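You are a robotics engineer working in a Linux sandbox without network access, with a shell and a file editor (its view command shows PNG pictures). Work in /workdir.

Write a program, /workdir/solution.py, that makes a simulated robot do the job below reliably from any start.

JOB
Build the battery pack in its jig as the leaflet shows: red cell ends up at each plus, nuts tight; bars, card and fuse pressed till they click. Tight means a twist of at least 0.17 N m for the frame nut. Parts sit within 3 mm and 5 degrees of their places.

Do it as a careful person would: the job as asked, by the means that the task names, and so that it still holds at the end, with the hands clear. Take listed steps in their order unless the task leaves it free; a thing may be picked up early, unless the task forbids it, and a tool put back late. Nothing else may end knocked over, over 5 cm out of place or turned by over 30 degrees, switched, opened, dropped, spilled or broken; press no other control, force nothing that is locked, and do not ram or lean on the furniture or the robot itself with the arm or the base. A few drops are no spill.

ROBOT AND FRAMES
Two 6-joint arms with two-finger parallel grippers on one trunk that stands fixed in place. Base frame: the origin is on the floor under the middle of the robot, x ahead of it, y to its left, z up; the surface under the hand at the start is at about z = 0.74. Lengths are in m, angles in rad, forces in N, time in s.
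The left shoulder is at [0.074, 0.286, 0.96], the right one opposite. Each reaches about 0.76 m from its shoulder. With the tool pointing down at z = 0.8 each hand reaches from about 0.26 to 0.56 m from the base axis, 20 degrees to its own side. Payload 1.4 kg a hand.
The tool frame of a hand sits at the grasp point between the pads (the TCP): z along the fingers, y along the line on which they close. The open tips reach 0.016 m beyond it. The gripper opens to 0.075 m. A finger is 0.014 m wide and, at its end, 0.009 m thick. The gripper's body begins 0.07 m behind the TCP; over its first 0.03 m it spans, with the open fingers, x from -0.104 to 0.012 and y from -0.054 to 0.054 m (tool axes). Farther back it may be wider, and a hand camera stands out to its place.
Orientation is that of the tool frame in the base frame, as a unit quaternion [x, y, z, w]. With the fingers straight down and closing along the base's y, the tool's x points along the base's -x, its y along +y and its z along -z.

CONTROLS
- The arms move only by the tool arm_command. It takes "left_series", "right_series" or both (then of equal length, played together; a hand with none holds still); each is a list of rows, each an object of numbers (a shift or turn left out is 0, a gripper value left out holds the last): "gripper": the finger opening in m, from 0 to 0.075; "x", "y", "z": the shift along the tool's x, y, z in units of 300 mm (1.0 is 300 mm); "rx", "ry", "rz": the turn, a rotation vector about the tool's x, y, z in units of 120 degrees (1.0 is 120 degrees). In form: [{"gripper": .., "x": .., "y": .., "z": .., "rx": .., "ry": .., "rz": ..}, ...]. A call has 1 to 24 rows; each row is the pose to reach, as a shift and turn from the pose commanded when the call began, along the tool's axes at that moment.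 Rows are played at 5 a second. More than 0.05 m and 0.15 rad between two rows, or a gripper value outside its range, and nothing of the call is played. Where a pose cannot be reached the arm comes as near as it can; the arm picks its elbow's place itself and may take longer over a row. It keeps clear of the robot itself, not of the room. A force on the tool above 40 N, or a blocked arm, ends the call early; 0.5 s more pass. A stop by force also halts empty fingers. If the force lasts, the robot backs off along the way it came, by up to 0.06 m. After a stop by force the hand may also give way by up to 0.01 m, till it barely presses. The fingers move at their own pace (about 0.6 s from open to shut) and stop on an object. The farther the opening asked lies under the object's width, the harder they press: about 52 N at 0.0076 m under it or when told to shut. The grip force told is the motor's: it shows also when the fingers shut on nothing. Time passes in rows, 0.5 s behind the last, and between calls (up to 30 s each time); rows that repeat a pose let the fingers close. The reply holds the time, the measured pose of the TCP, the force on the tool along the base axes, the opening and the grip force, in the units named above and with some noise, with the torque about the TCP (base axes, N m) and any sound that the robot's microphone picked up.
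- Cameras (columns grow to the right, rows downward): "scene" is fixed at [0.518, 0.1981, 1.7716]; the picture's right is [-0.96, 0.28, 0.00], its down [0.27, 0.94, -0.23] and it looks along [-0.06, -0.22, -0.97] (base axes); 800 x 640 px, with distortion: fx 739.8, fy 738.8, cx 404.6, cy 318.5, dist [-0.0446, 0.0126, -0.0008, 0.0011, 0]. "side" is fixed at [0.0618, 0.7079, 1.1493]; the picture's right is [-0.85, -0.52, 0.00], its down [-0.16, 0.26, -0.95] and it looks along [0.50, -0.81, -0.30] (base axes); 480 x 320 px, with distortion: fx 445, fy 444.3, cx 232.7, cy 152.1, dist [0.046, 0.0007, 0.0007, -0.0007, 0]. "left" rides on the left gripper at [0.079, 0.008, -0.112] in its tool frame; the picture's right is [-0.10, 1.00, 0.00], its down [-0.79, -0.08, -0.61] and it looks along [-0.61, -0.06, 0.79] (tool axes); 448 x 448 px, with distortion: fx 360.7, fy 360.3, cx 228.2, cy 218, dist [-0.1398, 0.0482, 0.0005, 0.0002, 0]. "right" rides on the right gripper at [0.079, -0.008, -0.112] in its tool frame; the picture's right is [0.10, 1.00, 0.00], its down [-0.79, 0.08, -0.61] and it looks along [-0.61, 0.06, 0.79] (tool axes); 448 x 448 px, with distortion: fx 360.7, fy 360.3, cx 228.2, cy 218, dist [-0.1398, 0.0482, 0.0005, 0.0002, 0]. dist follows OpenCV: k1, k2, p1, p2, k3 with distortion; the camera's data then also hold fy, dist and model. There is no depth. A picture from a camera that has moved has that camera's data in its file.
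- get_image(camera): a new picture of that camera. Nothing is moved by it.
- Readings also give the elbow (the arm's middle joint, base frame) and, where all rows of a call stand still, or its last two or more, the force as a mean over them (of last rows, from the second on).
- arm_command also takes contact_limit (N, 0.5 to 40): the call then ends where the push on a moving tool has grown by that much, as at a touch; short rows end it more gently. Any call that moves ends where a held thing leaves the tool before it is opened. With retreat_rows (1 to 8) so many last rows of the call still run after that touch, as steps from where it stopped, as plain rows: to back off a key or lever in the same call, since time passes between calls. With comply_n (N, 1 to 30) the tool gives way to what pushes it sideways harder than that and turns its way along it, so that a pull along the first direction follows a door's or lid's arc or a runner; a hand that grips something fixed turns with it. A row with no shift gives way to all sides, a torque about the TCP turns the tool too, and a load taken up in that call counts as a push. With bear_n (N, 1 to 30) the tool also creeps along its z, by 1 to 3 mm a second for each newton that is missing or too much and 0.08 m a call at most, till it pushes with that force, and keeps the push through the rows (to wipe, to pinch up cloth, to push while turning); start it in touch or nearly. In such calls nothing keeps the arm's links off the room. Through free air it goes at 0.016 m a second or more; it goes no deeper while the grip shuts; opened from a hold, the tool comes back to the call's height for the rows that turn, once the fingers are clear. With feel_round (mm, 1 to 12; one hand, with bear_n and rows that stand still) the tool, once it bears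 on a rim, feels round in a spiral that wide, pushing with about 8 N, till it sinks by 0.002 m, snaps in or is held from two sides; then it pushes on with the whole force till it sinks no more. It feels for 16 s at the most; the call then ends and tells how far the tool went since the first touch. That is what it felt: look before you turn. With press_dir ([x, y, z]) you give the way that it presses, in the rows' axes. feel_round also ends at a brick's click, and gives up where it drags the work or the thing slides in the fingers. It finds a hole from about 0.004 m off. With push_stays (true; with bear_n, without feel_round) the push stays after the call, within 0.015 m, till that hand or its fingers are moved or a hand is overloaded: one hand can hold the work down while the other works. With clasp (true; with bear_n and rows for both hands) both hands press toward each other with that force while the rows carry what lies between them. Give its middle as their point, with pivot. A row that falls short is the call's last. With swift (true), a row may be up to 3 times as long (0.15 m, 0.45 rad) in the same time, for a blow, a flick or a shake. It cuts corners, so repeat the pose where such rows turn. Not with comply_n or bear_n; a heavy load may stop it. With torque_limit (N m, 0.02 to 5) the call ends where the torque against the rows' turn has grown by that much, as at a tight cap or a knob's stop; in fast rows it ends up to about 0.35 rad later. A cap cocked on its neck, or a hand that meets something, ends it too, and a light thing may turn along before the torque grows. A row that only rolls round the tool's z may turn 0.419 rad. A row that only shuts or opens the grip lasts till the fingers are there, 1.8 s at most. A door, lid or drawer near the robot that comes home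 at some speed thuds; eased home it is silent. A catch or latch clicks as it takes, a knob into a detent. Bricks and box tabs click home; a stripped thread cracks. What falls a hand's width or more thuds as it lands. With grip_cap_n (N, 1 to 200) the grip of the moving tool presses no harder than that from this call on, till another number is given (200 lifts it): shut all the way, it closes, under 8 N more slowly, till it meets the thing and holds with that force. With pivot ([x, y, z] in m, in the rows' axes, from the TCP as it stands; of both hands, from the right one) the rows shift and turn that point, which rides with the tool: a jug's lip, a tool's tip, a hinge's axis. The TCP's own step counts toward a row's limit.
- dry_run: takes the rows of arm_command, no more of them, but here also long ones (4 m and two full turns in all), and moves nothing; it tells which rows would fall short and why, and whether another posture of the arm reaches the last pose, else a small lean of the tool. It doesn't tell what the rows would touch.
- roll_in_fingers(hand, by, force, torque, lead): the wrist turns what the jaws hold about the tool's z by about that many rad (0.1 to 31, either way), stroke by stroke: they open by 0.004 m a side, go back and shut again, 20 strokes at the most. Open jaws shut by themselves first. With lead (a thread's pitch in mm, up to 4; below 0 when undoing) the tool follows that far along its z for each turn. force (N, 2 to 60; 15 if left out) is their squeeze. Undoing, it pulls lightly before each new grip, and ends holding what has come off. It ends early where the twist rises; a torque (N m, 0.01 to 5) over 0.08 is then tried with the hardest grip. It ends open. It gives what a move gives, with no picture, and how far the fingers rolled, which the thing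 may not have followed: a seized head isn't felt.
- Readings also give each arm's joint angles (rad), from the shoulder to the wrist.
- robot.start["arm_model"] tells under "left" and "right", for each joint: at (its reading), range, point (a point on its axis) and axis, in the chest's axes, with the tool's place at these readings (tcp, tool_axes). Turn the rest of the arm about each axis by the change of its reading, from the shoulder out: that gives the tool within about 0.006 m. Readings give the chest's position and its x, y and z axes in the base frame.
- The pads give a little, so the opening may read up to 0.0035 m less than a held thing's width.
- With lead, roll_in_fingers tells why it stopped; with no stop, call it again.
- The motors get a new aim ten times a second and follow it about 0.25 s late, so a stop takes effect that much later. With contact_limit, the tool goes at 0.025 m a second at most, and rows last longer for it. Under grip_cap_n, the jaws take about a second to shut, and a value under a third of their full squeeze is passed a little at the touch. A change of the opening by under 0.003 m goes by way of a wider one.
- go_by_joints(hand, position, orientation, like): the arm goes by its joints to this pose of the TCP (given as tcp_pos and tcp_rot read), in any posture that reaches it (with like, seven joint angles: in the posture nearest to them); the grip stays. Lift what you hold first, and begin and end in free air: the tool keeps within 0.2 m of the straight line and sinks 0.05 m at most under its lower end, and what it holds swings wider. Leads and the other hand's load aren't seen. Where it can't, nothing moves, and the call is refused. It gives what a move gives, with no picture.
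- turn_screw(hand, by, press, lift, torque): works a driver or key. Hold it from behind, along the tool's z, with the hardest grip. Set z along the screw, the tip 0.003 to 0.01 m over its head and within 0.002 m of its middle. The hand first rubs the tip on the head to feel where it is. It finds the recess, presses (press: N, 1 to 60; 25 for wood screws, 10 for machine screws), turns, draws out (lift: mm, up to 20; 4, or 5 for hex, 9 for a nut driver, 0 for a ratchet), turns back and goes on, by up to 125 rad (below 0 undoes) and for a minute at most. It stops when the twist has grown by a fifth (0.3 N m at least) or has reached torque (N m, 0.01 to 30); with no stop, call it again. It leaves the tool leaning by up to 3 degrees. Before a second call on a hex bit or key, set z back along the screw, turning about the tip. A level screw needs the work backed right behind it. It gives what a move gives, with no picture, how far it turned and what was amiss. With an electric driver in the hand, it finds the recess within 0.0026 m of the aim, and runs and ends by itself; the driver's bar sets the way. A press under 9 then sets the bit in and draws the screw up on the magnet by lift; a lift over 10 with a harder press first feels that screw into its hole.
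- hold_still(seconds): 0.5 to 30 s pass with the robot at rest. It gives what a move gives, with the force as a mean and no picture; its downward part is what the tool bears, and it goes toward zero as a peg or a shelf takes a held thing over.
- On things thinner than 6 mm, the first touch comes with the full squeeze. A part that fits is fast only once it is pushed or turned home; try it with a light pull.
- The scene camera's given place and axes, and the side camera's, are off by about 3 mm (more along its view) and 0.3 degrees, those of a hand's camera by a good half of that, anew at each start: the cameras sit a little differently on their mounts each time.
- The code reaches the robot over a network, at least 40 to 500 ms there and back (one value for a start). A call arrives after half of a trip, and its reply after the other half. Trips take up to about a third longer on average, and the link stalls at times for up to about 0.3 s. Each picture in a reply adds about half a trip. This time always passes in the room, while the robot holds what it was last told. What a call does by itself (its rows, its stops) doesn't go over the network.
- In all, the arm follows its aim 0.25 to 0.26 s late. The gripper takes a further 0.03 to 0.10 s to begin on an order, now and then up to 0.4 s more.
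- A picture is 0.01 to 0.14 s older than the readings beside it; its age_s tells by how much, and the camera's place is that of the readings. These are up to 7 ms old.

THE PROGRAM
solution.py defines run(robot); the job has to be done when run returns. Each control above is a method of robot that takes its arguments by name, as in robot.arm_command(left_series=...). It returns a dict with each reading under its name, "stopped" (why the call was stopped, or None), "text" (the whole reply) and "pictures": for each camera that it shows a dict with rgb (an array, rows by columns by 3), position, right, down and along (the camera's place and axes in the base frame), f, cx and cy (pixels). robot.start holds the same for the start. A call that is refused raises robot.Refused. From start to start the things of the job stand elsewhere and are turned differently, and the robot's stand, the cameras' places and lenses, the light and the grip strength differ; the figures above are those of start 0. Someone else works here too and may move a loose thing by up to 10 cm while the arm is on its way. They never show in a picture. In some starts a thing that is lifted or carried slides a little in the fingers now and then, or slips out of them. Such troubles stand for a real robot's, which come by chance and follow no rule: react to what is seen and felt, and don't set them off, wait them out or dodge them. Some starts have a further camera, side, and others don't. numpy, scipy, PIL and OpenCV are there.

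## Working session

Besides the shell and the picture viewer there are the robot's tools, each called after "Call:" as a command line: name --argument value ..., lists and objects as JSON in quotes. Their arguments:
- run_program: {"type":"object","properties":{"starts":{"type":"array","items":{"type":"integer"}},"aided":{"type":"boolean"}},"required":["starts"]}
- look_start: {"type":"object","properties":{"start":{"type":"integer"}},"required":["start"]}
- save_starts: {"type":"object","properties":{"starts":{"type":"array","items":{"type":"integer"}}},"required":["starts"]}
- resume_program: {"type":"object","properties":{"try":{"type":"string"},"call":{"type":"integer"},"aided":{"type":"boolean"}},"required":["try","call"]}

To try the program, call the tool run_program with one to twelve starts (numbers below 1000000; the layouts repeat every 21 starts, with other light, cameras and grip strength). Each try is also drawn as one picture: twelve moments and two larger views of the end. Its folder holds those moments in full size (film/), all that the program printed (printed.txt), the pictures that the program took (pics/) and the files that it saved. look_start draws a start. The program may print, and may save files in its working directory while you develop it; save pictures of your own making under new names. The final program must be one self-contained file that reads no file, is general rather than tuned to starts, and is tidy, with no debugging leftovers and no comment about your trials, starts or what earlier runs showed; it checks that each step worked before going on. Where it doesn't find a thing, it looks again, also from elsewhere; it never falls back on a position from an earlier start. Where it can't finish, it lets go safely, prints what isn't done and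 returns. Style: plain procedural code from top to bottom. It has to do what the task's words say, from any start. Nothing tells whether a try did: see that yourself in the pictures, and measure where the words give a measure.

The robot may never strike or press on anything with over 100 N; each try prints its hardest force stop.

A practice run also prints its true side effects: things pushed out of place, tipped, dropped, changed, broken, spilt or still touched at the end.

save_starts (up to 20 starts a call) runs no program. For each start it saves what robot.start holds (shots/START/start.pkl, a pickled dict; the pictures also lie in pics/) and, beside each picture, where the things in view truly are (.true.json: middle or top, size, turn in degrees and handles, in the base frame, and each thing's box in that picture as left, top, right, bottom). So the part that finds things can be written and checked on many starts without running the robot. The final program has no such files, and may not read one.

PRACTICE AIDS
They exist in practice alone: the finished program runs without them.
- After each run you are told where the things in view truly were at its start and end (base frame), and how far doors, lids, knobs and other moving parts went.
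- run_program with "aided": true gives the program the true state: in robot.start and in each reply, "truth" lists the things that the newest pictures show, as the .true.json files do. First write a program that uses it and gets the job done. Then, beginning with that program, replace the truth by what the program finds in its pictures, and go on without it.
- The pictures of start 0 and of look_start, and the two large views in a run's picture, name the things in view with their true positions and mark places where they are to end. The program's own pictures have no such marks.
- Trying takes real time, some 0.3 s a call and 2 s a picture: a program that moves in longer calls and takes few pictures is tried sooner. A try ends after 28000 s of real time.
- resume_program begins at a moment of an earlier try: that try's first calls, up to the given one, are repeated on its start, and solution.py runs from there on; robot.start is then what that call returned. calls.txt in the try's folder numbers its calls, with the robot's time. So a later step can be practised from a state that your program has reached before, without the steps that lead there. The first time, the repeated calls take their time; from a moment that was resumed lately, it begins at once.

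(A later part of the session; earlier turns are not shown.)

```bash
cd /workdir && cat src/b_parts.py src/c_filter.py; cat dev/hooks.py; cat dev/run1.py dev/short.py; cat build.py
```

```text
# ---------------------------------------------------------------- the parts
# A part is made of boxes and upright rods; x is its depth, y its length, z = 0 its underside.
# Very thin ones are prints and hole rims.

def box(x, y, z, colour=None):
    low, high = np.array([np.sort(s) if np.ndim(s) else (-s, s) for s in (x, y, z)], float).T
    return Record(low=low, high=high, colour=colour, round=False)


def rod(x, y, radius, z, colour=None):
    solid = box((x - radius, x + radius), (y - radius, y + radius), z, colour)
    solid.round = True
    return solid


def skin(level):
    return level - 0.1, level + 0.1


def screws(x, y, level):
    return [rod(a * x, b * y, 2.6, skin(level + 0.6)) for a in BOTH for b in BOTH]


def bar(pegs, colour):
    half = 11.2 * pegs - 2.55
    return [box(7.9, half, (5.85, 16.4), colour), box(7.9, half, (3.85, 5.85)),
            *[rod(0, y, 3.3, (0, 3.85)) for y in evenly(-11.2 * pegs, 11.2 * pegs, 22.4)]]


def cell(band, *top):
    return [rod(0, 0, 9, (0, 64.8), "green"), rod(0, 0, 9.05, band, "red"), *top]


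BOTH = (-1, 1)
ROW = 13
POCKETS = [78.4 - 22.4 * i for i in range(8)]
POSTS = (108, -108)
RACK_HOLES = [(a * 27.8, y) for a in BOTH for y in (-75, -25, 25, 75)]
STRIPES = (((47, 88), "red"), (43, "yellow"), ((-88, -47), "blue"))
SOLIDS = {
    "jig": [box(44.7, 144.6, (0, 11), "wood"), *screws(39.5, 139.3, 11)]
    + [box(37.8, (b * 123.7, b * 131.5), (11, 18), "wood") for b in BOTH]
    + [box((a * 29.4, a * 37.8), (b * 85.5, b * 123.7), (11, 18), "wood") for a in BOTH for b in BOTH],
    "cell rack": [box(50, 100.1, (0, 21.7), "wood"), *screws(44, 94, 21.7)]
    + [rod(x, y, 10.3, skin(21.7)) for x, y in RACK_HOLES],
    "card rack": [box(50, 40, (0, 16.9), "wood"), *screws(44, 34, 16.9), box((-26.9, -23.1), 31.8, skin(16.9))]
    + [box((27.5, 31.1), (b * 3.3, b * 12.8), skin(16.9)) for b in BOTH],
    "holder": [box(28.1, 122, (0, 17.7), "grey"), box((-21, -17.3), (-65.6, -4.3), skin(17.7))]
    + [box((-20.8, -17.6), (y - 4, y + 4), skin(17.7)) for y in (42.1, 58.1)]
    + [rod(ROW, y, 9.5, skin(17.7)) for y in POCKETS]
    + [rod(ROW, y, 6.45, (17.7, 61), "grey") for y in POSTS]
    + [rod(ROW, y, 2.9, (61, 88)) for y in POSTS],
    "frame": [box(15.15, 121.9, (0, 12.3), "grey")]
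    + [rod(0, y, 4.8, skin(12.3)) for y in POCKETS] + [rod(0, y, 3.8, skin(12.3)) for y in POSTS]
    + [box((a * 10.85, a * 15.25), y, skin(12.3), colour) for a in BOTH for y, colour in STRIPES]
    + [box(skin(a * 15.15), y, (0, 12.3), colour) for a in BOTH for y, colour in STRIPES],
    "plus cell": cell((58.1, 63.1), rod(0, 0, 8, skin(64.8), "red"), rod(0, 0, 3.5, skin(64.9))),
    "minus cell": cell((1.7, 6.7), rod(0, 0, 7.55, skin(64.8), "silver")),
    "nut": [rod(0, 0, 11.75, (5.9, 15.7), "brass"), rod(0, 0, 6.8, (0, 5.9)), rod(0, 0, 3.8, skin(15.7))],
    "blue bar": bar(2, "blue"),
    "yellow bar": bar(4, "yellow"),
    "red bar": bar(2, "red"),
    "card": [box(1, 30, (0, 39.8), "green"), box((1, 3.5), 27.5, (18.3, 38.9))]
    + [box(skin(-1), (y - 1.4, y + 1.4), (0, 9.25)) for y in 4.2 * np.arange(-6, 7) - 0.2]
    + [box((-3, -1), (y - 4, y + 4), (20.7, 30.8)) for y in (-20.1, -8, 8, 20.1)],
    "fuse": [box(4.35, 14.2, (11.2, 30.6), "orange")]
    + [box(0.5, (b * 4.7, b * 11.5), (0, 11.2), "silver") for b in BOTH],
}


def is_round(kind):
    return kind.endswith(("cell", "nut"))


def is_print(solid):
    return min(solid.high - solid.low) < 0.5


def outline_of(solid):
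    """The corners of a solid's cross-section."""
    middle, half = (solid.high + solid.low)[:2] / 2, (solid.high - solid.low)[:2] / 2
    if not solid.round:
        return middle + half * np.array([(-1, -1), (1, -1), (1, 1), (-1, 1)])
    angles = np.arange(24) * np.pi / 12
    return middle + 1.005 * half * np.c_[np.cos(angles), np.sin(angles)]


def is_inside(solid, points, margin):
    away = np.abs(points - (solid.high + solid.low) / 2) / ((solid.high - solid.low) / 2 + margin)
    return (away.max(1) < 1) & ((length(away[:, :2]) < 1) | (not solid.round))


def edges_of(solid, step):
    """Rows of point, direction times length, the two face normals, and 1 if it is only a contour."""
    rows, up = [], np.array([0, 0, 1.0])
    size = solid.high - solid.low
    ring = np.c_[outline_of(solid), np.zeros(24 if solid.round else 4)]
    sides = np.roll(ring, -1, 0) - ring
    normals = np.cross(sides, up) / length(sides)[:, None]

    def line(start, along, face, other, contour=0):
        parts = evenly(0, 1, step / length(along))
        rows.extend(np.r_[start + part * along, along / len(parts), face, other, contour] for part in parts)

    for i, (corner, side) in enumerate(zip(ring, sides)):
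        if length(side) > 1 or solid.round:
            line(corner + solid.high[2] * up, side, up, normals[i])
            if size[2] > 1:
                line(corner + solid.low[2] * up, side, -up, normals[i])
        if size[2] > 1:
            line(corner + solid.low[2] * up, size[2] * up, normals[i - 1], normals[i], solid.round)
    return np.array(rows)


def faces_of(solid, step):
    """Rows of point and normal, spread over the surface."""
    rows = []
    for axis in (2,) if solid.round else (0, 1, 2):
        for sign, level in ((-1, solid.low[axis]), (1, solid.high[axis])):
            spans = [[level] if k == axis else evenly(solid.low[k], solid.high[k], step) for k in range(3)]
            rows += [np.r_[point, sign * np.eye(3)[axis]] for point in lattice(*spans)]
    if solid.round and not is_print(solid):
        ring = outline_of(solid)[::2]
        normals = (ring - ring.mean(0)) / length(ring - ring.mean(0))[:, None]
        rows += [np.r_[point, z, normal, 0] for point, normal in zip(0.99 * ring + 0.01 * ring.mean(0), normals)
                 for z in evenly(solid.low[2], solid.high[2], step)]
    rows = np.array(rows)
    return rows[is_inside(solid, rows[:, :3], 0.01)]


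@cache
def shape_of(kind):
    solids = SOLIDS[kind]
    corners = [np.array([(*xy, z) for xy in outline_of(s) for z in (s.low[2], s.high[2])]) for s in solids]
    low, high = np.vstack(corners).min(0), np.vstack(corners).max(0)
    step = 2 if length(high - low) < 100 else 3.5
    edges, probes, colours = [], [], []
    for solid in solids:
        lines, faces = edges_of(solid, step), faces_of(solid, step)
        for other in solids:
            if other is not solid:
                margin = 1.5 * (is_print(other) and not is_print(solid))
                faces = faces[~is_inside(other, faces[:, :3] + 0.05 * faces[:, 3:], margin)]
                covered = is_inside(other, lines[:, :3] + 0.3 * (lines[:, 6:9] - lines[:, 9:12]), 0) & (lines[:, 12] == 0)
                lines[covered, 6:9] = lines[covered, 9:12]
        edges.append(lines)
        if solid.colour:
            probes.append(faces)
            colours += [list(COLOURS).index(solid.colour)] * len(faces)
    return Record(edges=np.vstack(edges), probes=np.vstack(probes), colours=np.array(colours),
                  solids=[s for s in solids if not is_print(s)],
                  corners=[c for c, s in zip(corners, solids) if not is_print(s)],
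                  middle=(low + high) / 2, radius=length(high - low) / 2)


# ---------------------------------------------------------------- the arms

# A finger as it looks: cross-sections in the tool frame, with the far edge x, the thickness and z, and its outline.
FINGER = [(-4.6, 2.5, 15.3), (-17.8, 5.2, 0.7), (-29, 7.4, -12.3), (-55, 18.7, -39.5), (-94, 25, -55), (-94, 28, -63)]
FINGER_OUTLINE = np.array([(-41.1, 1.7, -25.2), (-17.8, 0.1, 0.7), (-4.6, 0.1, 15.2), (5.3, 0.2, 15.4),
                           (6.5, 2.4, 14.8), (6.1, 3.7, 9.5), (6.3, 7.4, -12.3), (6.5, 18.7, -39.5)])
# A finger as it touches things: a stack of blocks, each from which x to which, how thick, and from which z to which.
TIP = 16
FINGER_BLOCKS = [((-7, 7), 9, (5, TIP)), ((-31, 7), 9, (-11, 5)), ((-49, 12), 17.5, (-32.5, -11)),
                 ((-78, 12), 22, (-46.5, -32.5)), ((-104, 12), 28, (-70, -46.5))]
# The hand's body, motor, boom and camera, each as eight corners.
BODY = [lattice((-102, 10), (-54, 54), (-100, -68)), lattice((-84, -10), (-33, 33), (-205, -100)),
        lattice((-10, 79), (-14, 14), (-129, -115)), apply(pose((79, 0, -112), (0, -0.66, 0)), lattice((-12, 12), (-21, 21), (-23, 0)))]


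def hand_blocks(gap):
    """The pieces of a hand as it looks, each as eight corners in the tool frame."""
    blocks = []
    for side in BOTH:
        cuts = [lattice((x, 6.4), side * (gap / 2 + np.array([0, thick])), [z]) for x, thick, z in FINGER]
        blocks += [np.vstack(pair) for pair in zip(cuts, cuts[1:])]
    return blocks + [lattice((-98, 8), (-54, 54), (-100, -63))] + BODY[1:]


def link_moves(arm, joints):
    """How each link is moved from its place in the arm's model, for one or many sets of joint angles."""
    links = [np.eye(4)]
    for axis, point, angles in zip(arm.axes, arm.points, np.moveaxis(joints - arm.at, -1, 0)[..., None, None]):
        twist = np.vstack([np.c_[np.cross(np.eye(3), axis), np.cross(point, axis)], np.zeros(4)])
        links.append(links[-1] @ (np.eye(4) + np.sin(angles) * twist + (1 - np.cos(angles)) * (twist @ twist)))
    return links


def tool_at(arm, joints):
    return link_moves(arm, joints)[-1] @ arm.tool


def motions_at(arm, joints):
    """The motion that each joint gives the tool, column by column."""
    return np.transpose([adjoint(link) @ np.r_[np.cross(point, axis), axis]
                         for link, axis, point in zip(link_moves(arm, joints), arm.axes, arm.points)])


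def bends(arm, tools):
    """The angles between the links that bring the tool to each of these poses."""
    shoulder, upper, fore, neck = arm.links
    x, y, height = np.moveaxis(tools[..., :3, :3] @ arm.wrist + tools[..., :3, 3] - arm.foot, -1, 0)
    swing = np.arctan2(y, x)
    cos, sin = np.cos(swing)[..., None], np.sin(swing)[..., None]
    outward = cos * tools[..., 0, :3] + sin * tools[..., 1, :3]
    sideways = cos * tools[..., 1, :3] - sin * tools[..., 0, :3]
    lean = np.arctan2(outward[..., 2], -tools[..., 2, 2])
    hinge = np.cos(lean)[..., None] * outward + np.sin(lean)[..., None] * tools[..., 2, :3]
    out, up = np.hypot(x, y) - shoulder - neck * np.sin(lean), height + neck * np.cos(lean)
    elbow = np.arccos(np.clip((out ** 2 + up ** 2 - upper ** 2 - fore ** 2) / (2 * upper * fore), -1, 1))
    lift = np.arctan2(out, up) - np.arctan2(fore * np.sin(elbow), upper + fore * np.cos(elbow))
    return np.stack([swing, lift, elbow, np.pi - lean - lift - elbow, np.arcsin(np.clip(sideways[..., 2], -1, 1)),
                     np.arctan2(hinge[..., 1], -hinge[..., 0])], -1)


def joints_for(arm, tools):
    return arm.at + arm.signs * (bends(arm, tools) - arm.bends)


def read_pose(reply, name):
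    return pose(1000 * np.array(reply[name + "_tcp_pos"]), Rotation.from_quat(reply[name + "_tcp_rot"]).as_rotvec())


def camera_pose(picture):
    return pose_of_axes([picture["right"], picture["down"], picture["along"]], 1000 * np.array(picture["position"]))


def add_arm(name, side, start):
    model = start["arm_model"][name]
    used = [i for i, axis in enumerate(model["axis"]) if any(axis)]
    chest = pose_of_axes(start["chest axes"], 1000 * np.array(start["chest position"]))
    axes = np.array(model["axis"])[used] @ chest[:3, :3].T
    points = apply(chest, 1000 * np.array(model["point"])[used])
    tool = chest @ pose_of_axes(model["tool_axes"], 1000 * np.array(model["tcp"]))
    wrist = points[5] + axes[5] * ((points[4] - points[5]) @ axes[5])
    arm = Record(name=name, kind="arm", side=side, axes=axes / length(axes)[:, None], points=points, tool=tool,
                 at=np.array(model["at"])[used], limits=np.array(model["range"])[used].T,
                 foot=np.r_[points[0, :2], points[1, 2]], wrist=apply(np.linalg.inv(tool), wrist),
                 links=(length((points[1] - points[0])[:2]), *length(np.diff([*points[1:4], wrist], axis=0))),
                 read=read_pose(start, name), gap=1000 * start[name + "_finger_gap"], slot=new_slot(18), held=None,
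                 failures=[])
    arm.bends = bends(arm, tool)
    arm.signs = np.sign(np.diag(bends(arm, tool_at(arm, arm.at + 0.01 * np.eye(6))) - arm.bends))
    usual = pointing_down((400, side * 100, 820))
    arm.usual = joints_for(arm, usual)
    world.spread[arm.slot, arm.slot] = np.diag(np.repeat([0.045, 0.012, PLAY], 6) ** 2)
    arm.base = add_node(None, pose(arm.foot), [25] * 3 + [0.02] * 3)
    arm.mount = np.linalg.inv(arm.read) @ camera_pose(start["pictures"][name])
    arm.camera = add_node(arm, arm.mount, [2] * 3 + [0.004] * 3, balance=None)
    slope = (np.linalg.inv(adjoint(usual)) @ locate_hand(arm, usual)[1])[:3]
    correct(slope, np.zeros(3), 8.0 ** 2 * np.eye(3), 1e3 * np.eye(3))
    return arm


# ---------------------------------------------------------------- the filter
# A node is a pose on a parent: the table, a hand or another part. An arm has an offset, a gain
# and some play at each joint, which tell where its hand truly is when it is read somewhere.

STATES = 192
PLAY = 0.003


def new_slot(size):
    world.used += size
    return slice(world.used - size, world.used)


def add_node(parent, local, doubt, kind="node", **fields):
    node = Record(slot=new_slot(6), kind=kind, **fields)
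    world.nodes.append(node)
    settle(node, parent, local, doubt)
    return node


def settle(node, parent, local, doubt, about=None):
    """Puts a node on a parent anew, forgetting what was known of it."""
    node.parent, node.local = parent, local
    world.spread[node.slot] = world.spread[:, node.slot] = 0
    loosen(node, doubt, about)


def loosen(node, doubt, about=None):
    """Adds doubt along and round the parent's axes, about a point that is given in them."""
    if about is None:
        about = apply(node.local, node.shape.middle if hasattr(node, "shape") else np.zeros(3))
    root = adjoint(np.linalg.inv(node.local) @ pose(about)) * doubt
    root[5] *= not is_round(node.kind)
    world.spread[node.slot, node.slot] += root @ root.T


def locate_hand(arm, read):
    joints = joints_for(arm, read)
    zero, gain, play = world.state[arm.slot].reshape(3, 6)
    truly = joints + zero + gain * (joints - arm.usual) + play
    base, slope = locate(arm.base)
    base, motions = base @ pose(-arm.foot), motions_at(arm, truly)
    slope[:, arm.slot] = adjoint(base) @ np.hstack([motions, motions * (joints - arm.usual), motions])
    return base @ tool_at(arm, truly), slope


def locate(node):
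    """A node's pose in the base frame, and how it moves with the filter's states."""
    if node is None:
        return np.eye(4), np.zeros((6, STATES))
    if node.kind == "arm":
        return locate_hand(node, node.read)
    place, slope = locate(node.parent)
    place = place @ node.local
    slope[:, node.slot] += adjoint(place)
    return place, slope


def where(node):
    return locate(node)[0]


def joints_to_reach(arm, targets):
    """The joint angles that the arm reads when its hand is truly at each of these poses."""
    zero, gain, play = world.state[arm.slot].reshape(3, 6)
    joints = joints_for(arm, pose(arm.foot) @ np.linalg.inv(arm.base.local) @ targets)
    return (joints - zero - play + gain * arm.usual) / (1 + gain)


def reading_for(arm, target):
    return tool_at(arm, joints_to_reach(arm, target))


def unsettle(arm, keep=0.3, size=1.7 * PLAY):
    """Forgets how the play in the joints lies, all but a share; a change of the load calls for this."""
    play = slice(arm.slot.stop - 6, arm.slot.stop)
    world.state[play] *= keep
    world.spread[play] *= keep
    world.spread[:, play] *= keep
    world.spread[play, play] += (1 - keep ** 2) * size ** 2 * np.eye(6)


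def note_pose(arm, read):
    """Takes a new reading. The play in the joints is the less known the farther they have moved."""
    keep = np.exp(-np.abs(joints_for(arm, read) - joints_for(arm, arm.read)).max() / 0.25)
    unsettle(arm, keep, PLAY)
    arm.read = read


def correct(slope, found, floor, weight):
    """Takes in a best fit that was found with the prior slope . spread . slope' + floor and this information."""
    link = world.spread @ slope.T
    prior = slope @ link + floor
    world.state += link @ np.linalg.solve(prior, found)
    world.spread -= link @ np.linalg.solve(np.eye(len(found)) + weight @ prior, weight) @ link.T
    world.spread = (world.spread + world.spread.T) / 2
    for node in world.nodes:
        node.local = moved(node.local, world.state[node.slot])
        world.state[node.slot] = 0

import pickle,os,time,traceback
from PIL import Image
np.set_printoptions(linewidth=200,suppress=True,precision=2)
D=Record(n=0,t=0,t0=time.time(),pics=0,cap=3300)
import builtins
LOG=open('log.txt','a',buffering=1)
def print(*a,**k): builtins.print(*a,**{**k,'file':LOG})
def say(*a): print(*a); builtins.print(*a)
def fmt(v): return '['+' '.join(f'{x:.1f}' for x in v)+']'
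def six(v): return fmt(np.asarray(v)*[1,1,1,57.3,57.3,57.3])
class Spy:
    def __init__(s,r): s.r=r; s.start=r.start; s.Refused=r.Refused
    def __getattr__(s,name):
        f=getattr(s.r,name)
        def g(**k):
            if time.time()-D.t0>D.cap: raise SystemError('real-time cap')
            r=f(**k); D.n+=1
            if 'time' in r:
                D.t=r['time']; h=k.get('hand') or ('left' if 'left_series' in k else 'right'); rows=k.get(h+'_series',[])
                std=('time','left','right','chest')
                extra=[l for l in r['text'].split('\n') if not l.startswith(std) or 'hand' in l[:12]]
                last=[rows[-1].get(c,0)*300 for c in 'xyz'] if rows else []
                a=[x for x in world.arms if x.name==h][0]
                print(f"  {D.n} t{D.t:.0f} {name[:4]} {h[0]} n{len(rows)} d{fmt(a.read[:3,:3]@last) if rows else ''} got{fmt(read_pose(r,h)[:3,3]-a.read[:3,3])} F{fmt(r[h+'_wrist_force'])}{' Mz%.2f G%.0f'%(r[h+'_moment'][2],r[h+'_grasp_force']) if 'torque_limit' in k or 'grip_cap_n' in k else ''} gap{r[h+'_finger_gap']*1000:.1f}",{a:b for a,b in k.items() if 'series' not in a} or '',r['stopped'] or '',*extra)
            elif name=='dry_run': print(' ',D.n,'dry',r['text'][:100])
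            return r
        return g
def draw(shot,s=2):
    im=cv2.resize(np.uint8(shot.rgb),None,fx=s,fy=s,interpolation=cv2.INTER_CUBIC)
    pl=placed(known())
    if pl:
        sg=in_sight(shot,where(shot.camera),pl,pl)
        for p in pixels_of(shot,sg.edges[:,:3]): cv2.circle(im,tuple(np.round(((p+.5)*s-.5)*16).astype(int)),9,(255,0,255),-1,cv2.LINE_AA,4)
    return im
def state():
    return {k:v for k,v in world.__dict__.items() if k not in('robot','last','faults')}
def slim():
    for t in world.things: t.__dict__.pop('grips',None); t.__dict__.pop('result',None)
def checkpoint(extra=None):
    slim(); pickle.dump((state(),D.n,extra),open(f'ck{D.n:04d}.pkl','wb')); print('CHECKPOINT',D.n,f'real {time.time()-D.t0:.0f}s')
_develop=develop
def develop(picture,camera):
    shapes=[t.__dict__.pop('shape') for t in world.things]; slim()
    pickle.dump((picture,camera,state()),open(f'p{D.n:04d}.pkl','wb'))
    for t,s in zip(world.things,shapes): t.shape=s
    return _develop(picture,camera)
_look=look
def look(arm):
    before=where(arm); loc=[t.local for t in world.things]
    shot=_look(arm); out=[]
    for t,l in zip(world.things,loc):
        if t.found and t.seen is not None:
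            d=offset(l,t.local); big=length(d[:3])>.4 or t is arm.held
            if big or not t.seen: out.append(f"{t.kind}{'' if t.seen else '!!'} {t.result.support:.2f}/{t.result.colour:.2f}"+(six(d) if big else '') if t.result else t.kind+'!!none')
    print(f'  {D.n} look {arm.name[0]} hand',six(offset(before,where(arm))),' '.join(out))
    return shot
_pick=pick
def pick(leg):
    pit=lambda M:round(np.arctan2(-M[2,0],-M[2,2])/DEG)
    if leg.spot: print(f"PICK w{leg.width:.0f} to {leg.spot.base.kind} lean {offset(leg.spot.local,leg.spot.held)[4]:.2f} {leg.thing.kind} {leg.arm.name} at{fmt(where(leg.thing)[:3,3])} cost {leg.cost:.1f} legs {len(leg.legs)} pitch {pit(where(leg.thing)@leg.grip)}/{pit(pose_of(leg.spot)@leg.grip)} pad{fmt(apply(leg.grip,(0,0,PAD)))}")
    return _pick(leg)
def restore(robot,path):
    st,D.n,extra=pickle.load(open(path,'rb')); world.__dict__.update(st); world.robot=robot
    for t in world.things: t.shape=shape_of(t.kind)
    for s,n in zip(world.seats,leaflet_steps()): s.__dict__.update({k:v for k,v in n.__dict__.items() if k not in ('part','done')})
    return extra
def rel(thing,spot):
    d=offset(pose_of(spot),where(thing)); R=where(spot.base)[:3,:3].T
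    return fmt(R@(where(thing)[:3,3]-pose_of(spot)[:3,3]))+fmt(R@pose_of(spot)[:3,:3]@d[3:]*57.3)
_in=is_in
def is_in(thing,spot,h):
    v=_in(thing,spot,h)
    if getattr(D,'lastin',None)==(D.n,v): return v
    D.lastin=(D.n,v); print(f'      in? {v} {thing.kind} out {standing_out(thing,spot):.1f}',rel(thing,spot)); return v
def traced(name):
    f=globals()[name]
    def g(arm,*a,**o):
        t=arm.held if getattr(D,'held',None) is arm.held else None
        b=t and rel(t,D.spot); f(arm,*a,**o)
        if t: print('      '+name,t.kind,b.split(']')[0]+'] ->',rel(t,D.spot))
    globals()[name]=g
traced('lower'); traced('bear_down')
_lu=line_up
def line_up(arm,spot,aim,rim): D.spot=spot; D.held=arm.held; print('    AIM',fmt(aim),round(rim,1)); return _lu(arm,spot,aim,rim)
_pd0=put_down
def put_down(arm,spot): D.spot=spot; D.held=arm.held; print('PUT',arm.held.kind,fmt(pose_of(spot)[:3,3])); return _pd0(arm,spot)
_pp=plan_press
def plan_press(thing):
    w=_pp(thing); M=where(thing)@w[1]; print('THUMB',thing.kind,w[0].name,'z',M[:3,2],'x',M[:3,0]); return w
_sd=slide_doubt
def slide_doubt(shot,thing):
    d=_sd(shot,thing)
    if d[0]>.5: print('      SLID',thing.kind,d[0])
    return d
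_ch=clear_hands
def clear_hands(): print('CLEAR HANDS'); _ch()
_pd=plan_drag
def plan_drag(thing):
    w=_pd(thing)
    if w: M=where(thing)@w.tool; print('DRAG',w.pressed,thing.kind,w.arm.name,fmt(where(thing)[:3,3]),'shift',fmt(w.shift),'z',M[:3,2],'x',M[:3,0])
    return w
_lose=lose
def lose(thing): print('LOSE',thing.kind,fmt(where(thing)[:3,3])); _lose(thing)
_search=search
def search(shot,thing,turns,least):
    _search(shot,thing,turns,least)
    if D.n>8: print('   search',thing.kind,least,thing.seen,[(round(r[0],2),fmt((where(r[1])@r[2])[:3,3]),round(r[2][2,2],1)) for r in world.last[:2]])
_nt=note_trouble
def note_trouble(trouble):
    if not isinstance(trouble,Trouble): print('EXCEPTION',''.join(traceback.format_exception(trouble)[-4:]))
    print('TROUBLE',end=' '); _nt(trouble)
_att=attempt
def attempt(step,*a):
    _att(step,*a)
    if step is advance and a[0].done:
        D.out.append(f"{a[0].kind[:4]} {D.t-D.last:.0f}"); D.last=D.t; print('SEAT',D.out[-1],f'real {time.time()-D.t0:.0f}')
D.out=[]; D.last=0
_pf=plan_fetch
def plan_fetch(thing):
    w=_pf(thing)
    if w: print('FETCH',thing.kind,w.roll)
    return w
_sink=sink_in
def sink_in(arm,spot):
    i=[s.done for s in world.seats].index(False)
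    if i in D.drops:
        D.drops.remove(i); j=route(arm,hand_over(arm,spot,60)); n=np.random.default_rng(D.n).integers(3,len(j)*7//10); sweep(arm,j[:n+9])
        t=arm.held; print('DROP',t.kind,fmt(where(t)[:3,3])); set_fingers(arm,t.width+8); set_fingers(arm,0); check_hold(arm)
    _sink(arm,spot)
_run=run
def run(robot):
    robot=Spy(robot); D.cap=CAP; D.drops=list(DROPS.get(int(os.getcwd().split('start')[-1]),[]))
    try: _run(robot); look_from_above()
    except SystemError: D.out.append('CAP')
    except Exception: traceback.print_exc(file=__import__('sys').stdout)
    say(', '.join(D.out),'| NOT DONE:',[s.kind for s in world.seats if not s.done],f'real {time.time()-D.t0:.0f}')
_hm=height_map
D.ghosts=False
def height_map(things):
    extra=[]
    if D.ghosts and any(t is world.seats[0].part for t in things) and len(things)>5:
        for s in world.seats[9:15]:
            extra.append(Record(kind='x',shape=shape_of(s.kind),parent=world.seats[0].part,local=s.local,slot=slice(STATES-6,STATES)))
    return _hm(list(things)+extra)
def probe():
    front=world.leaflets.argmax(0); cols=np.flatnonzero(world.leaflets.any(0)&(np.abs(MAP_Y)<230))
    y=float(np.clip(-200,MAP_Y[cols[0]]+60,MAP_Y[cols[-1]]-60)); xf=MAP_X[front[int((y-MAP_Y[0])/CELL)]]; arm=world.arms[1]
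    say('leaflet front',xf,y,MAP_Y[cols[[0,-1]]])
    for h,p in ((110,55),(160,65),(210,70),(260,75)):
        yaw=np.arctan2(y+286,xf-74); T=pointing_down((xf-50,y,table_level()+h),yaw,p*DEG)@pose((0,0,-TIP))
        travel(arm,T,0); T2=pose((h/1.9+70,0,0))@T
        for _ in range(3):
            r=go(arm,T2,5,contact_limit=4); say('PROBE',h,fmt(apply(where(arm),(0,0,TIP))-(xf,y,table_level())),fmt(arm.force),r['stopped'])
            if length(arm.force)>6 or not r['stopped']: break
        go(arm,T)
_sink=sink_in
def sink_in(arm,spot):
    if D.drop:
        D.drop-=1; j=route(arm,hand_over(arm,spot,60)); n=np.random.default_rng(D.n).integers(3,len(j)*6//10); sweep(arm,j[:n+9])
        t=arm.held; print('DROP',t.kind,fmt(where(t)[:3,3])); set_fingers(arm,t.width+8); set_fingers(arm,0); check_hold(arm)
    _sink(arm,spot)
_install=install
def install(arm,seat,spot):
    if seat.kind in ('frame','nut') or seat.kind.endswith('bar'):
        if D.drop: sink_in(arm,spot)
        t=arm.held; look(arm); put_down(arm,spare_spot(arm)); seat.done=True; return
    _install(arm,seat,spot)
def fill(*a,**k): return _fill(*a,**k)
def _fill(mask, pixels, value=1): cv2.fillConvexPoly(mask, cv2.convexHull(np.int32(np.round(np.clip(pixels, -9999, 9999)))), value)
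def run(robot):
    robot=Spy(robot); k=int(os.getcwd().split('start')[-1]); D.cap=CAP; D.drop=0
    try:
        set_up(robot); get_bearings()
        if k in PROBES: probe()
        for i in [0]+DROPS.get(k,[15,16]):
            seat=world.seats[i]; D.drop=int(k in DROPS and i>0); D.ghosts=i>14 and k not in DROPS
            for _ in range(9):
                if not seat.done: attempt(advance,seat)
            if not seat.done: D.out.append(seat.kind+' FAILED')
        [park(a) for a in world.arms]; look_from_above()
    except SystemError: D.out.append('CAP')
    except Exception: traceback.print_exc(file=__import__('sys').stdout)
    say(', '.join(D.out),f'real {time.time()-D.t0:.0f}')
import sys,glob,os
parts=['a_geom','col']+sorted(os.path.basename(p)[:-3] for p in glob.glob('/workdir/src/[b-y]_*.py'))
text=''.join(open(f'/workdir/src/{p}.py').read() for p in parts if os.path.exists(f'/workdir/src/{p}.py'))
for extra in sys.argv[1:]: text+='\n\n'+open(extra).read()
open('/workdir/solution.py','w').write(text.rstrip()+'\n')
print(len(text.splitlines()),'lines')
```

```bash
cd /workdir && cat lg.sh ev.sh; for r in 294 295 296 297 298 299 300 301 302 303 304 305; do echo "== $r"; grep -a "torque_limit\|not fast\|^SEAT nut\|PICK w23" runs/032_start$r/log.txt | sed -E 's/^ +([0-9]+) t([0-9]+) arm_ [lr] n([0-9]+) d\[[^]]*\] got\[[^]]*\] F(\[[^]]*\]) (Mz[-0-9.]+ G[0-9]+) gap([0-9.]+) \{.grip_cap_n.: ([0-9]+), .torque_limit.: [0-9.]+\}/\1 c\7 \5 g\6/' | cut -c1-90 | awk '{ if ($2 ~ /^c/) printf "%s%s%s ", ($2=="c15"?"r":"T"), substr($3,3), (NF>5?"*":""); else printf "\n   %s\n", substr($0,1,40) }'; echo; done
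```

```text
#!/bin/bash
# lg.sh run [from] [to]
f=/workdir/runs/$1/log.txt; [ -f $f ] || f=/workdir/runs/$1/printed.txt
sed -e "s/; the commanded pose now lies on the row's line, as far along as the tool got//g; s/the force on the tool changed by as much as was asked/TOUCH/g; s/'grip_cap_n'/cap/; s/'torque_limit'/tl/; s/ {'contact_limit': 5}//; s/; the commanded pose is now the measured one//g; s/, 'press_dir': \[[^]]*\]//; s/stopped in row [0-9]* ([a-z]* hand): //g; s/stops so far: [0-9]*, the hardest at [0-9]* N//; s/np.float64//g; s/ (the readings are from after the stop)//g; s/it sank and bears again, or is held from two sides/SANK/g; s/the [a-z]* tool went since the first touch://; s/the force on the tool passed its limit at/FORCE/g; s/ arm_ / /; s/-0\.0\b/0/g; s/ 0\.0\b/ 0/g" $f | awk -v a=${2:-0} -v b=${3:-99999} '{ if ($1 ~ /^[0-9]+$/) n=$1+0; if (n>=a && n<=b) print }' | cut -c1-${W:-260}
#!/bin/bash
# key events
/workdir/lg.sh $1 $2 $3 | grep -v "^  [0-9]* \(look\|dry\)\|^   search\|CHECKP\|^PROBE" | awk '!/^  [0-9]+ t/ || /bear_n|heard|FORCE|roll|blocked|reach/' | sed "s/ n[0-9]* d\[[^]]*\]//; s/{'contact_limit': 5}//; s/^ *//" | cut -c1-${W:-150} | uniq
== 294

   PICK w23 to holder lean 0.00 nut left at
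r0.06 r0.04 r0.04 r0.05 r0.05 r0.05 r0.04 r0.06 r0.02 r0.04 r0.05 r0.06 r-0.02* T-0.06* 
   SEAT nut 240 real 1488

   PICK w23 to holder lean 0.00 nut right a
r0.03 r0.04 r0.05 r0.07 r0.02 r0.04 r0.04 r0.04 r0.06 r0.08 r-0.01 r0.08 r-0.02* T-0.01* 
   SEAT nut 247 real 1932

== 295

   PICK w23 to holder lean 0.00 nut left at
r0.01 r0.07 r0.03 r0.03 r0.08 r0.03 r0.06 r0.05 r0.06 r0.03 r0.05 r0.12 r-0.02* T0.07* 
   SEAT nut 218 real 1291

   PICK w23 to holder lean 0.00 nut left at
r0.04 r0.05 r0.02 r0.03 r0.05 r0.08 r0.05 r0.05 r0.01 r0.06 r0.06 r0.11 r-0.04* T0.22 r-0.13* T-0.02 r0.04* T-0.07 r-0.10* 
   TROUBLE the nut is not fast in its place
r0.00* T-0.07 r-0.11* T-0.02* 
   SEAT nut 329 real 1860

== 296

== 297

   PICK w23 to holder lean 0.00 nut left at
r0.06 r0.05 r0.04 r0.02 r0.06 r0.03 r-0.03 r0.01 r0.08 r0.03 r0.02 r0.09 r-0.04* T0.18 r-0.09* T0.01 r-0.04* T-0.07 r-0.04* 
   TROUBLE the nut is not fast in its place
r-0.05* T0.01* 
   SEAT nut 309 real 1400

   PICK w23 to holder lean 0.00 nut right a
r0.04 r0.02 r0.01 r0.10 r0.04 r0.06 r0.06 r0.04 r0.02 r0.08 r0.02 r0.08 T0.24 r-0.01* T0.18 r0.00* T0.16 r-0.03* T0.14 
   TROUBLE the nut is not fast in its place
r0.07* T0.15 r-0.07* T0.05 r-0.01* T0.10 r0.01* T0.05 r-0.04* T-0.02 r0.01* T-0.05 r-0.01* T-0.01 r-0.01* T-0.08 r-0.04* T-0.07 r-0.04* 
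   TROUBLE the nut is not fast in its place
r-0.03* T-0.01* 
   SEAT nut 529 real 2260

== 298

== 299

   PICK w23 to holder lean 0.00 nut left at
r0.05 r0.04 r0.09 r0.08 r0.03 r0.03 r0.05 r0.03 r0.07 r0.06 r0.01 r0.00 r-0.07* T0.06 r-0.07* T-0.02* 
   SEAT nut 251 real 1332

   PICK w23 to holder lean 0.00 nut right a
r0.05 r0.05 r0.06 r0.07 r0.07 r0.09 r0.05 r0.02 r0.02 r0.07 r0.05 r0.04 T0.15 r-0.07* T0.02* 
   SEAT nut 252 real 1780

   TROUBLE the fuse is not fast in its plac

== 300

   PICK w23 to holder lean 0.00 nut left at
r0.02 r0.06 r0.09 r0.04 r0.04 r0.06 r0.05 r0.05 r0.01 r0.05 r0.06 r0.03 r-0.06* T-0.03* 
   SEAT nut 242 real 1238

   PICK w23 to holder lean 0.00 nut right a
r0.10 r0.04 r0.03 r0.02 r0.02 r0.06 r0.04 r0.03 r0.09 r0.03 r0.05 r0.02 r-0.05* T-0.05* 
   SEAT nut 240 real 1650

== 301

   PICK w23 to holder lean 0.00 nut left at
r0.05 r0.06 r0.06 r0.03 r0.02 r0.05 r0.01 r0.04 r0.05 r0.03 r0.04 r0.11 r-0.01* T0.21 r-0.08* T0.19 r-0.05* T0.12 r-0.04* 
   TROUBLE the nut is not fast in its place
r-0.01* T0.13 r-0.01* T0.14 r-0.01* T-0.07* 
   SEAT nut 351 real 1458

   PICK w23 to holder lean 0.00 nut left at
r0.09 r0.05 r0.06 r0.00 r0.04 r0.06 r0.03 r0.07 r0.06 r0.08 r0.04 r0.06 r0.03* T-0.06* 
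   SEAT nut 254 real 1905

   TROUBLE the blue bar is not fast in its 

   TROUBLE the blue bar is not fast in its 

   TROUBLE the blue bar is not fast in its 

   TROUBLE the blue bar is not fast in its 

   TROUBLE the blue bar is not fast in its 

   TROUBLE the blue bar is not fast in its 

   TROUBLE the blue bar is not fast in its 

   TROUBLE the blue bar is not fast in its 

   TROUBLE the blue bar is not fast in its 

== 302

   PICK w23 to holder lean 0.00 nut left at
r0.05 r0.03 r0.03 r0.07 r0.03 r0.05 r0.05 r0.07 r0.09 r0.06 r0.05 r0.05 T0.06 r-0.08* T0.09* 
   SEAT nut 251 real 1206

   PICK w23 to holder lean 0.00 nut right a
r0.04 r0.04 r0.06 r0.08 r0.05 r0.05 r0.05 r0.04 r0.03 r0.03 r0.03 r0.08 r-0.04* T0.02* 
   SEAT nut 225 real 1587

   TROUBLE the fuse is not fast in its plac

   TROUBLE the fuse is not fast in its plac

   TROUBLE the fuse is not fast in its plac

   TROUBLE the fuse is not fast in its plac

== 303

   PICK w23 to holder lean 0.00 nut left at
r0.05 r0.02 r0.03 r0.07 r0.06 r0.03 r0.03 r0.04 r-0.01 r0.07 r0.06 r0.04 r-0.07* T0.00* 
   SEAT nut 223 real 1176

   PICK w23 to holder lean 0.00 nut left at
r0.01 r0.05 r0.00 r0.00 r0.07 r0.03 r0.08 r0.03 r0.03 r0.05 r0.09 r0.04 r-0.05* T0.00* 
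   SEAT nut 243 real 1570

== 304

   PICK w23 to holder lean 0.00 nut left at
r0.05 r0.05 r0.09 r0.06 r0.08 r0.03 r0.08 r0.06 r0.04 r0.05 r0.08 r0.03 r-0.05* T0.19 r-0.11* T0.15 r0.01* T0.09 r-0.06* 
   TROUBLE the nut is not fast in its place
r-0.01* T0.12 r-0.06* T-0.05* 
   SEAT nut 372 real 1381

   PICK w23 to holder lean 0.00 nut right a
r0.06 r0.05 r0.02 r0.03 r0.05 r0.05 r0.06 r0.05 r0.08 r0.03 r0.10 r0.07 r-0.04* T0.03* 
   SEAT nut 265 real 1826

== 305

   PICK w23 to holder lean 0.00 nut left at
r0.08 r0.06 r0.05 r0.06 r0.08 r0.06 r0.04 r0.05 r0.05 r0.03 r0.06 r0.07 r0.00* T0.10 r-0.13* T-0.05* 
   SEAT nut 255 real 1453

   PICK w23 to holder lean 0.00 nut right a
r0.06 r0.06 r0.05 r0.10 r0.03 r0.06 r0.08 r0.06 r0.10 r0.03 r0.03 r0.12 r0.01* T-0.02* 
   SEAT nut 255 real 1894

   TROUBLE the fuse is not fast in its plac
```

```bash
cd /workdir && grep -a -n "torque_limit" runs/032_start297/log.txt | tail -32 | head -3 | cut -c1-100; n=$(grep -a "torque_limit" runs/032_start297/log.txt | tail -27 | head -1 | awk '{print $1}'); W=220 ./lg.sh 032_start297 $n $((n+75))
```

```text
649:  546 t1054 arm_ r n23 d[3.3 0.9 2.7] got[5.0 0.4 2.9] F[3.1 0.5 4.5] Mz0.02 G12 gap21.7 {'grip_
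655:  551 t1066 arm_ r n23 d[2.7 0.9 2.5] got[4.5 -0.3 3.9] F[0.4 0.5 4.4] Mz0.08 G13 gap21.9 {'grip
661:  556 t1080 arm_ r n23 d[4.7 -0.9 2.5] got[5.9 -2.1 3.3] F[-1.0 -1.4 2.8] Mz0.02 G13 gap22.1 {'g
  571 t1116 r n23 d[6.4 0.5 2.5] got[2.3 3.0 1.1] F[2.4 0.8 2.4] Mz-0.01 G14 gap21.2 {cap: 15, tl: 0.11} the torque grew by the amount asked the torque grew by the amount asked
  572 t1117 r n1 d[0 0 0] got[-1.0 -0.7 -0.9] F[2.1 0.8 0.1] Mz-0.03 G0 gap39.8 {cap: 200} 
  573 t1118 r n2 d[0.1 -2.4 -0.5] got[0.2 -2.6 -0.6] F[-1.2 -1.1 -1.3] gap39.8 {'swift': True} 
  574 look r hand [0.1 0.2 -0.4 0 0 -0.2] 
  575 t1127 r n24 d[0.0 0.6 0.1] got[1.8 1.4 1.0] F[1.9 2.5 2.2] Mz0.18 G33 gap21.2 {cap: 36, tl: 0.26} 
  576 t1128 r n1 d[0 0 0] got[-0.4 -1.0 -0.1] F[-0.3 -0.6 0.6] Mz0.01 G0 gap40.1 {cap: 200} 
  577 t1129 r n2 d[-0.8 -0.3 -1.0] got[-0.8 0.2 -1.9] F[2.5 0.1 -0.6] gap40.1 {'swift': True} 
  578 look r hand [0.4 0.4 0.1 0 0 0] 
  579 t1133 r n23 d[5.3 0.5 2.6] got[2.5 3.3 0.9] F[3.2 1.4 1.5] Mz0.00 G15 gap21.5 {cap: 15, tl: 0.11} the torque grew by the amount asked the torque grew by the amount asked
  580 t1134 r n1 d[0.0 0 0] got[-0.6 -1.0 -0.2] F[1.5 1.4 0.3] Mz0.01 G0 gap39.8 {cap: 200} 
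  581 t1136 r n2 d[-0.9 -2.0 0.4] got[-1.8 -1.8 0] F[3.2 1.2 0.4] gap39.8 {'swift': True} 
  582 look r hand [-0.2 0.8 -0.1 0.1 -0.1 0] 
  583 t1137 r n2 d[1.8 -0.1 0.5] got[2.4 -0.8 0.4] F[-0.7 -1.0 -0.3] gap39.8  
  584 t1145 r n24 d[-0.2 0.4 0.1] got[0.8 1.4 0.6] F[2.0 0.9 1.7] Mz0.16 G32 gap20.9 {cap: 36, tl: 0.26} 
  585 t1146 r n1 d[0.0 0 0] got[-0.8 0.1 -0.3] F[1.3 1.3 -0.5] Mz-0.01 G0 gap40.1 {cap: 200} 
  586 t1147 r n2 d[-0.3 -0.9 -0.3] got[0.4 -2.5 0] F[0.6 0.3 -0.6] gap40.1 {'swift': True} 
  587 look r hand [0.3 0.5 -0.4 0.1 0 0] 
  588 t1149 r n2 d[-0.5 2.0 -0.8] got[-0.1 1.6 -1.0] F[-0.1 -1.0 0.8] gap40.1  
  589 t1152 r n23 d[3.6 1.0 2.7] got[1.8 4.7 0.6] F[1.5 1.5 2.7] Mz-0.03 G15 gap21.6 {cap: 15, tl: 0.11} the torque grew by the amount asked the torque grew by the amount asked
  590 t1154 r n1 d[0 0 0] got[-1.1 -0.7 -0.6] F[1.5 0.7 -0.2] Mz-0.03 G0 gap39.3 {cap: 200} 
  591 t1155 r n2 d[-0.7 -3.8 0.2] got[-1.2 -5.9 -0.1] F[1.9 1.5 0.3] gap39.3 {'swift': True} 
  592 look r hand [-0.7 0.8 0.2 0 -0.1 -0.2] 
  593 t1157 r n2 d[1.6 1.7 0.6] got[2.6 1.7 1.1] F[-1.3 -1.1 -0.3] gap39.3  
  594 t1164 r n24 d[0.1 0.1 0.1] got[0.7 0.9 0.6] F[-0.4 -0.8 -0.8] Mz0.14 G29 gap21.3 {cap: 36, tl: 0.26} 
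  595 t1165 r n1 d[0.0 0 0] got[0.3 0.3 -0.1] F[1.6 1.0 -0.1] Mz0.01 G0 gap40.4 {cap: 200} 
  596 t1166 r n2 d[-1.8 -0.9 -1.0] got[-0.9 -1.0 -1.2] F[3.1 1.6 -0.7] gap40.4 {'swift': True} 
  597 look r hand [0 0.4 0 0 0 0] 
  598 t1167 r n1 d[-0.3 0.3 0.1] got[0.6 -0.6 0.5] F[2.2 0.5 -0.5] gap40.4 {'swift': True} 
  599 look r hand [-0.6 1.2 0.1 -0.2 -0.1 -0.1] 
  600 t1170 r n4 d[0.2 -0.2 40.2] got[1.8 1.2 38.6] F[0.2 0.7 -1.6] gap40.4  
TROUBLE the nut is not fast in its place
CLEAR HANDS
      in? True nut out -0.3 [0.0 0 -0.3][0 0 0]
  601 t1171 r n2 d[-0.9 -0.6 1.2] got[-1.1 -1.3 2.8] F[-1.3 0.1 -0.9] gap40.4  
  602 look r hand [-1.1 0 -0.5 0.1 -0.1 -0.2] 
  603 t1174 r n4 d[0.2 -0.1 -22.3] got[0.2 -0.1 -21.3] F[-0.5 0 -0.1] gap40.4  
  604 look r hand [-0.4 0.9 -0.5 0 -0.1 -0.1] 
  605 t1176 r n4 d[1.0 0.3 -21.4] got[2.5 0.2 -20.8] F[-1.0 -0.1 0.9] gap40.4  
  606 t1179 r n12 d[3.0 0.6 3.0] got[2.5 2.0 1.3] F[1.4 0.1 -0.4] gap40.4 {'swift': True} 
  607 look r hand [0.4 -0.5 0 0 0 -0.1] 
  608 t1182 r n6 d[-1.1 -0.7 0.8] got[-0.7 -0.8 1.6] F[-1.2 -0.2 -0.5] gap40.4 {'swift': True} 
  609 look r hand [0 -0.1 -0.5 0 -0.2 0.1] holder 0.90/0.87[0.4 0.6 0.2 0.1 0 0]
  610 t1185 r n6 d[-2.7 0 -2.5] got[-4.6 -0.4 -4.2] F[-1.3 0 -0.9] gap40.4 {'swift': True} 
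  611 look r hand [0.2 0.4 -0.1 -0.1 -0.1 0] holder 0.75/0.51[-0.8 -0.1 -0.2 -0.1 0 0.1]
  612 t1187 r n2 d[1.9 0.8 1.6] got[2.2 2.0 1.4] F[1.6 0.9 -1.2] gap40.4  
  613 t1188 r n2 d[-0.2 -1.3 0.1] got[1.2 -1.4 0.6] F[0.9 0.3 0.4] gap40.4  
  614 t1191 r n23 d[1.5 0.3 2.6] got[0.0 1.0 0.7] F[2.6 0.8 2.2] Mz0.07 G12 gap21.7 {cap: 15, tl: 0.11} the torque grew by the amount asked the torque grew by the amount asked
  615 t1192 r n1 d[0 0 0] got[-0.2 -0.1 -0.1] F[-0.1 -0.5 -0.4] Mz0.02 G0 gap39.7 {cap: 200} 
  616 t1194 r n2 d[-1.0 -1.0 -1.1] got[-1.1 -0.8 -2.6] F[1.6 0.9 0.5] gap39.7 {'swift': True} 
  617 look r hand [-0.1 1.0 -0.2 -0.1 -0.2 0.1] 
  618 t1195 r n2 d[1.4 0.2 1.2] got[3.4 0.4 2.0] F[0.4 -0.1 -0.9] gap39.7  
  619 t1196 r n2 d[-2.0 -0.3 -0.9] got[-2.6 -0.2 -1.0] F[2.4 1.4 0.3] gap39.7  
  620 t1204 r n24 d[0.3 0.8 0.1] got[1.4 1.2 0.6] F[-2.6 -1.1 0.5] Mz0.15 G32 gap21.0 {cap: 36, tl: 0.26} 
  621 t1205 r n1 d[0.0 0 0] got[-0.7 0 0.1] F[0.7 1.2 0] Mz0.04 G0 gap40.3 {cap: 200} 
  622 t1206 r n2 d[0.2 -1.3 -0.4] got[-1.1 -2.1 -0.6] F[2.8 1.3 -0.6] gap40.3 {'swift': True} 
  623 look r hand [0.2 0.5 0 -0.1 0 0] holder 0.81/0.56[-0.4 -0.1 -0.1 -0.1 0 -0.2]
  624 t1208 r n2 d[1.0 1.1 0.1] got[1.7 1.4 0.2] F[-0.3 0 -0.9] gap40.3  
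  625 t1211 r n23 d[3.2 -0.5 2.6] got[2.0 2.0 0.8] F[2.0 1.0 1.6] Mz-0.07 G14 gap21.7 {cap: 15, tl: 0.11} the torque grew by the amount asked the torque grew by the amount asked
  626 t1212 r n1 d[0.0 0 0] got[-0.1 -0.1 0] F[-0.3 0.5 0.2] Mz-0.01 G0 gap39.6 {cap: 200} 
  627 t1214 r n2 d[-2.2 -2.4 -1.0] got[-2.0 -3.2 -2.6] F[-2.0 -1.6 -0.7] gap39.6 {'swift': True} 
  628 look r hand [0.2 0.3 -0.1 0.1 0 0.1] 
  629 t1216 r n2 d[0.7 1.2 1.5] got[1.7 0.7 1.5] F[2.0 0.8 -1.2] gap39.6  
  630 t1223 r n24 d[-0.1 0.2 0.1] got[-0.1 2.3 0.9] F[3.5 2.3 -0.5] Mz0.05 G29 gap21.4 {cap: 36, tl: 0.26} 
  631 t1224 r n1 d[0 0 0] got[-1.1 -0.9 0.1] F[-0.1 0.5 -1.4] Mz0.03 G0 gap40.5 {cap: 200} 
  632 t1226 r n2 d[0.5 -0.9 -0.8] got[-0.6 -1.7 -1.1] F[2.7 1.9 -0.6] gap40.5 {'swift': True} 
  633 look r hand [-0.8 0.6 -0.2 0 0 -0.2] 
  634 t1228 r n2 d[1.3 0.1 0] got[1.2 0.6 0] F[-0.1 0.2 -0.5] gap40.5  
  635 t1231 r n23 d[4.5 -0.9 2.6] got[2.4 2.0 1.3] F[1.9 1.2 1.2] Mz-0.01 G13 gap21.9 {cap: 15, tl: 0.11} the torque grew by the amount asked the torque grew by the amount asked
  636 t1232 r n1 d[0 0 0] got[-0.1 0.1 0] F[0.0 -0.6 -0.4] Mz0.02 G0 gap39.9 {cap: 200} 
  637 t1233 r n2 d[-2.1 -2.0 -1.3] got[-2.3 -3.2 -1.7] F[-0.5 -0.7 0] gap39.9 {'swift': True} 
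  638 look r hand [0 0.5 -0.2 0 0 -0.1] holder 0.83/0.56[0.4 0.1 -0.1 0 0 0.2]
  639 t1235 r n2 d[1.5 1.6 0.2] got[1.4 0.5 0.2] F[0.3 -0.2 -0.8] gap39.9  
  640 t1242 r n24 d[-0.3 0.7 0.1] got[1.4 2.3 0.7] F[-1.3 -1.1 1.2] Mz0.10 G29 gap21.3 {cap: 36, tl: 0.26} 
  641 t1243 r n1 d[0.0 0 0] got[0.2 -0.4 -0.4] F[-2.1 0 0.5] Mz0.01 G0 gap40.2 {cap: 200} 
  642 t1244 r n2 d[-1.2 -0.8 -0.2] got[-2.3 -1.0 -0.7] F[3.5 1.3 -1.2] gap40.2 {'swift': True} 
  643 look r hand [-1.0 0.7 0.1 0 -0.2 -0.2] 
  644 t1246 r n2 d[2.0 -0.5 0.6] got[3.0 -0.4 1.1] F[-0.8 -1.0 -0.1] gap40.2  
  645 t1250 r n23 d[2.6 -0.2 2.7] got[1.4 3.2 1.2] F[2.4 0.6 1.6] Mz0.01 G14 gap21.6 {cap: 15, tl: 0.11} the torque grew by the amount asked the torque grew by the amount asked
  646 t1251 r n1 d[0 0 0] got[-0.6 -0.3 -0.5] F[1.5 0.1 0.3] Mz-0.03 G0 gap39.7 {cap: 200} 
```

```bash
cd /workdir && ls runs/032_start297 | grep -v "^p[0-9]" ; grep -a -n "torque_limit\|twist" runs/032_start297/calls.txt | tail -5 | cut -c1-400; sed -n 1,5p runs/032_start297/calls.txt | cut -c1-300
```

```text
calls.txt
film
film.png
log.txt
pics
printed.txt
solution.py
1 4.1 s arm_command
2 6.5 s arm_command
3 6.7 s get_image
4 40.2 s arm_command
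5 40.5 s get_image
```

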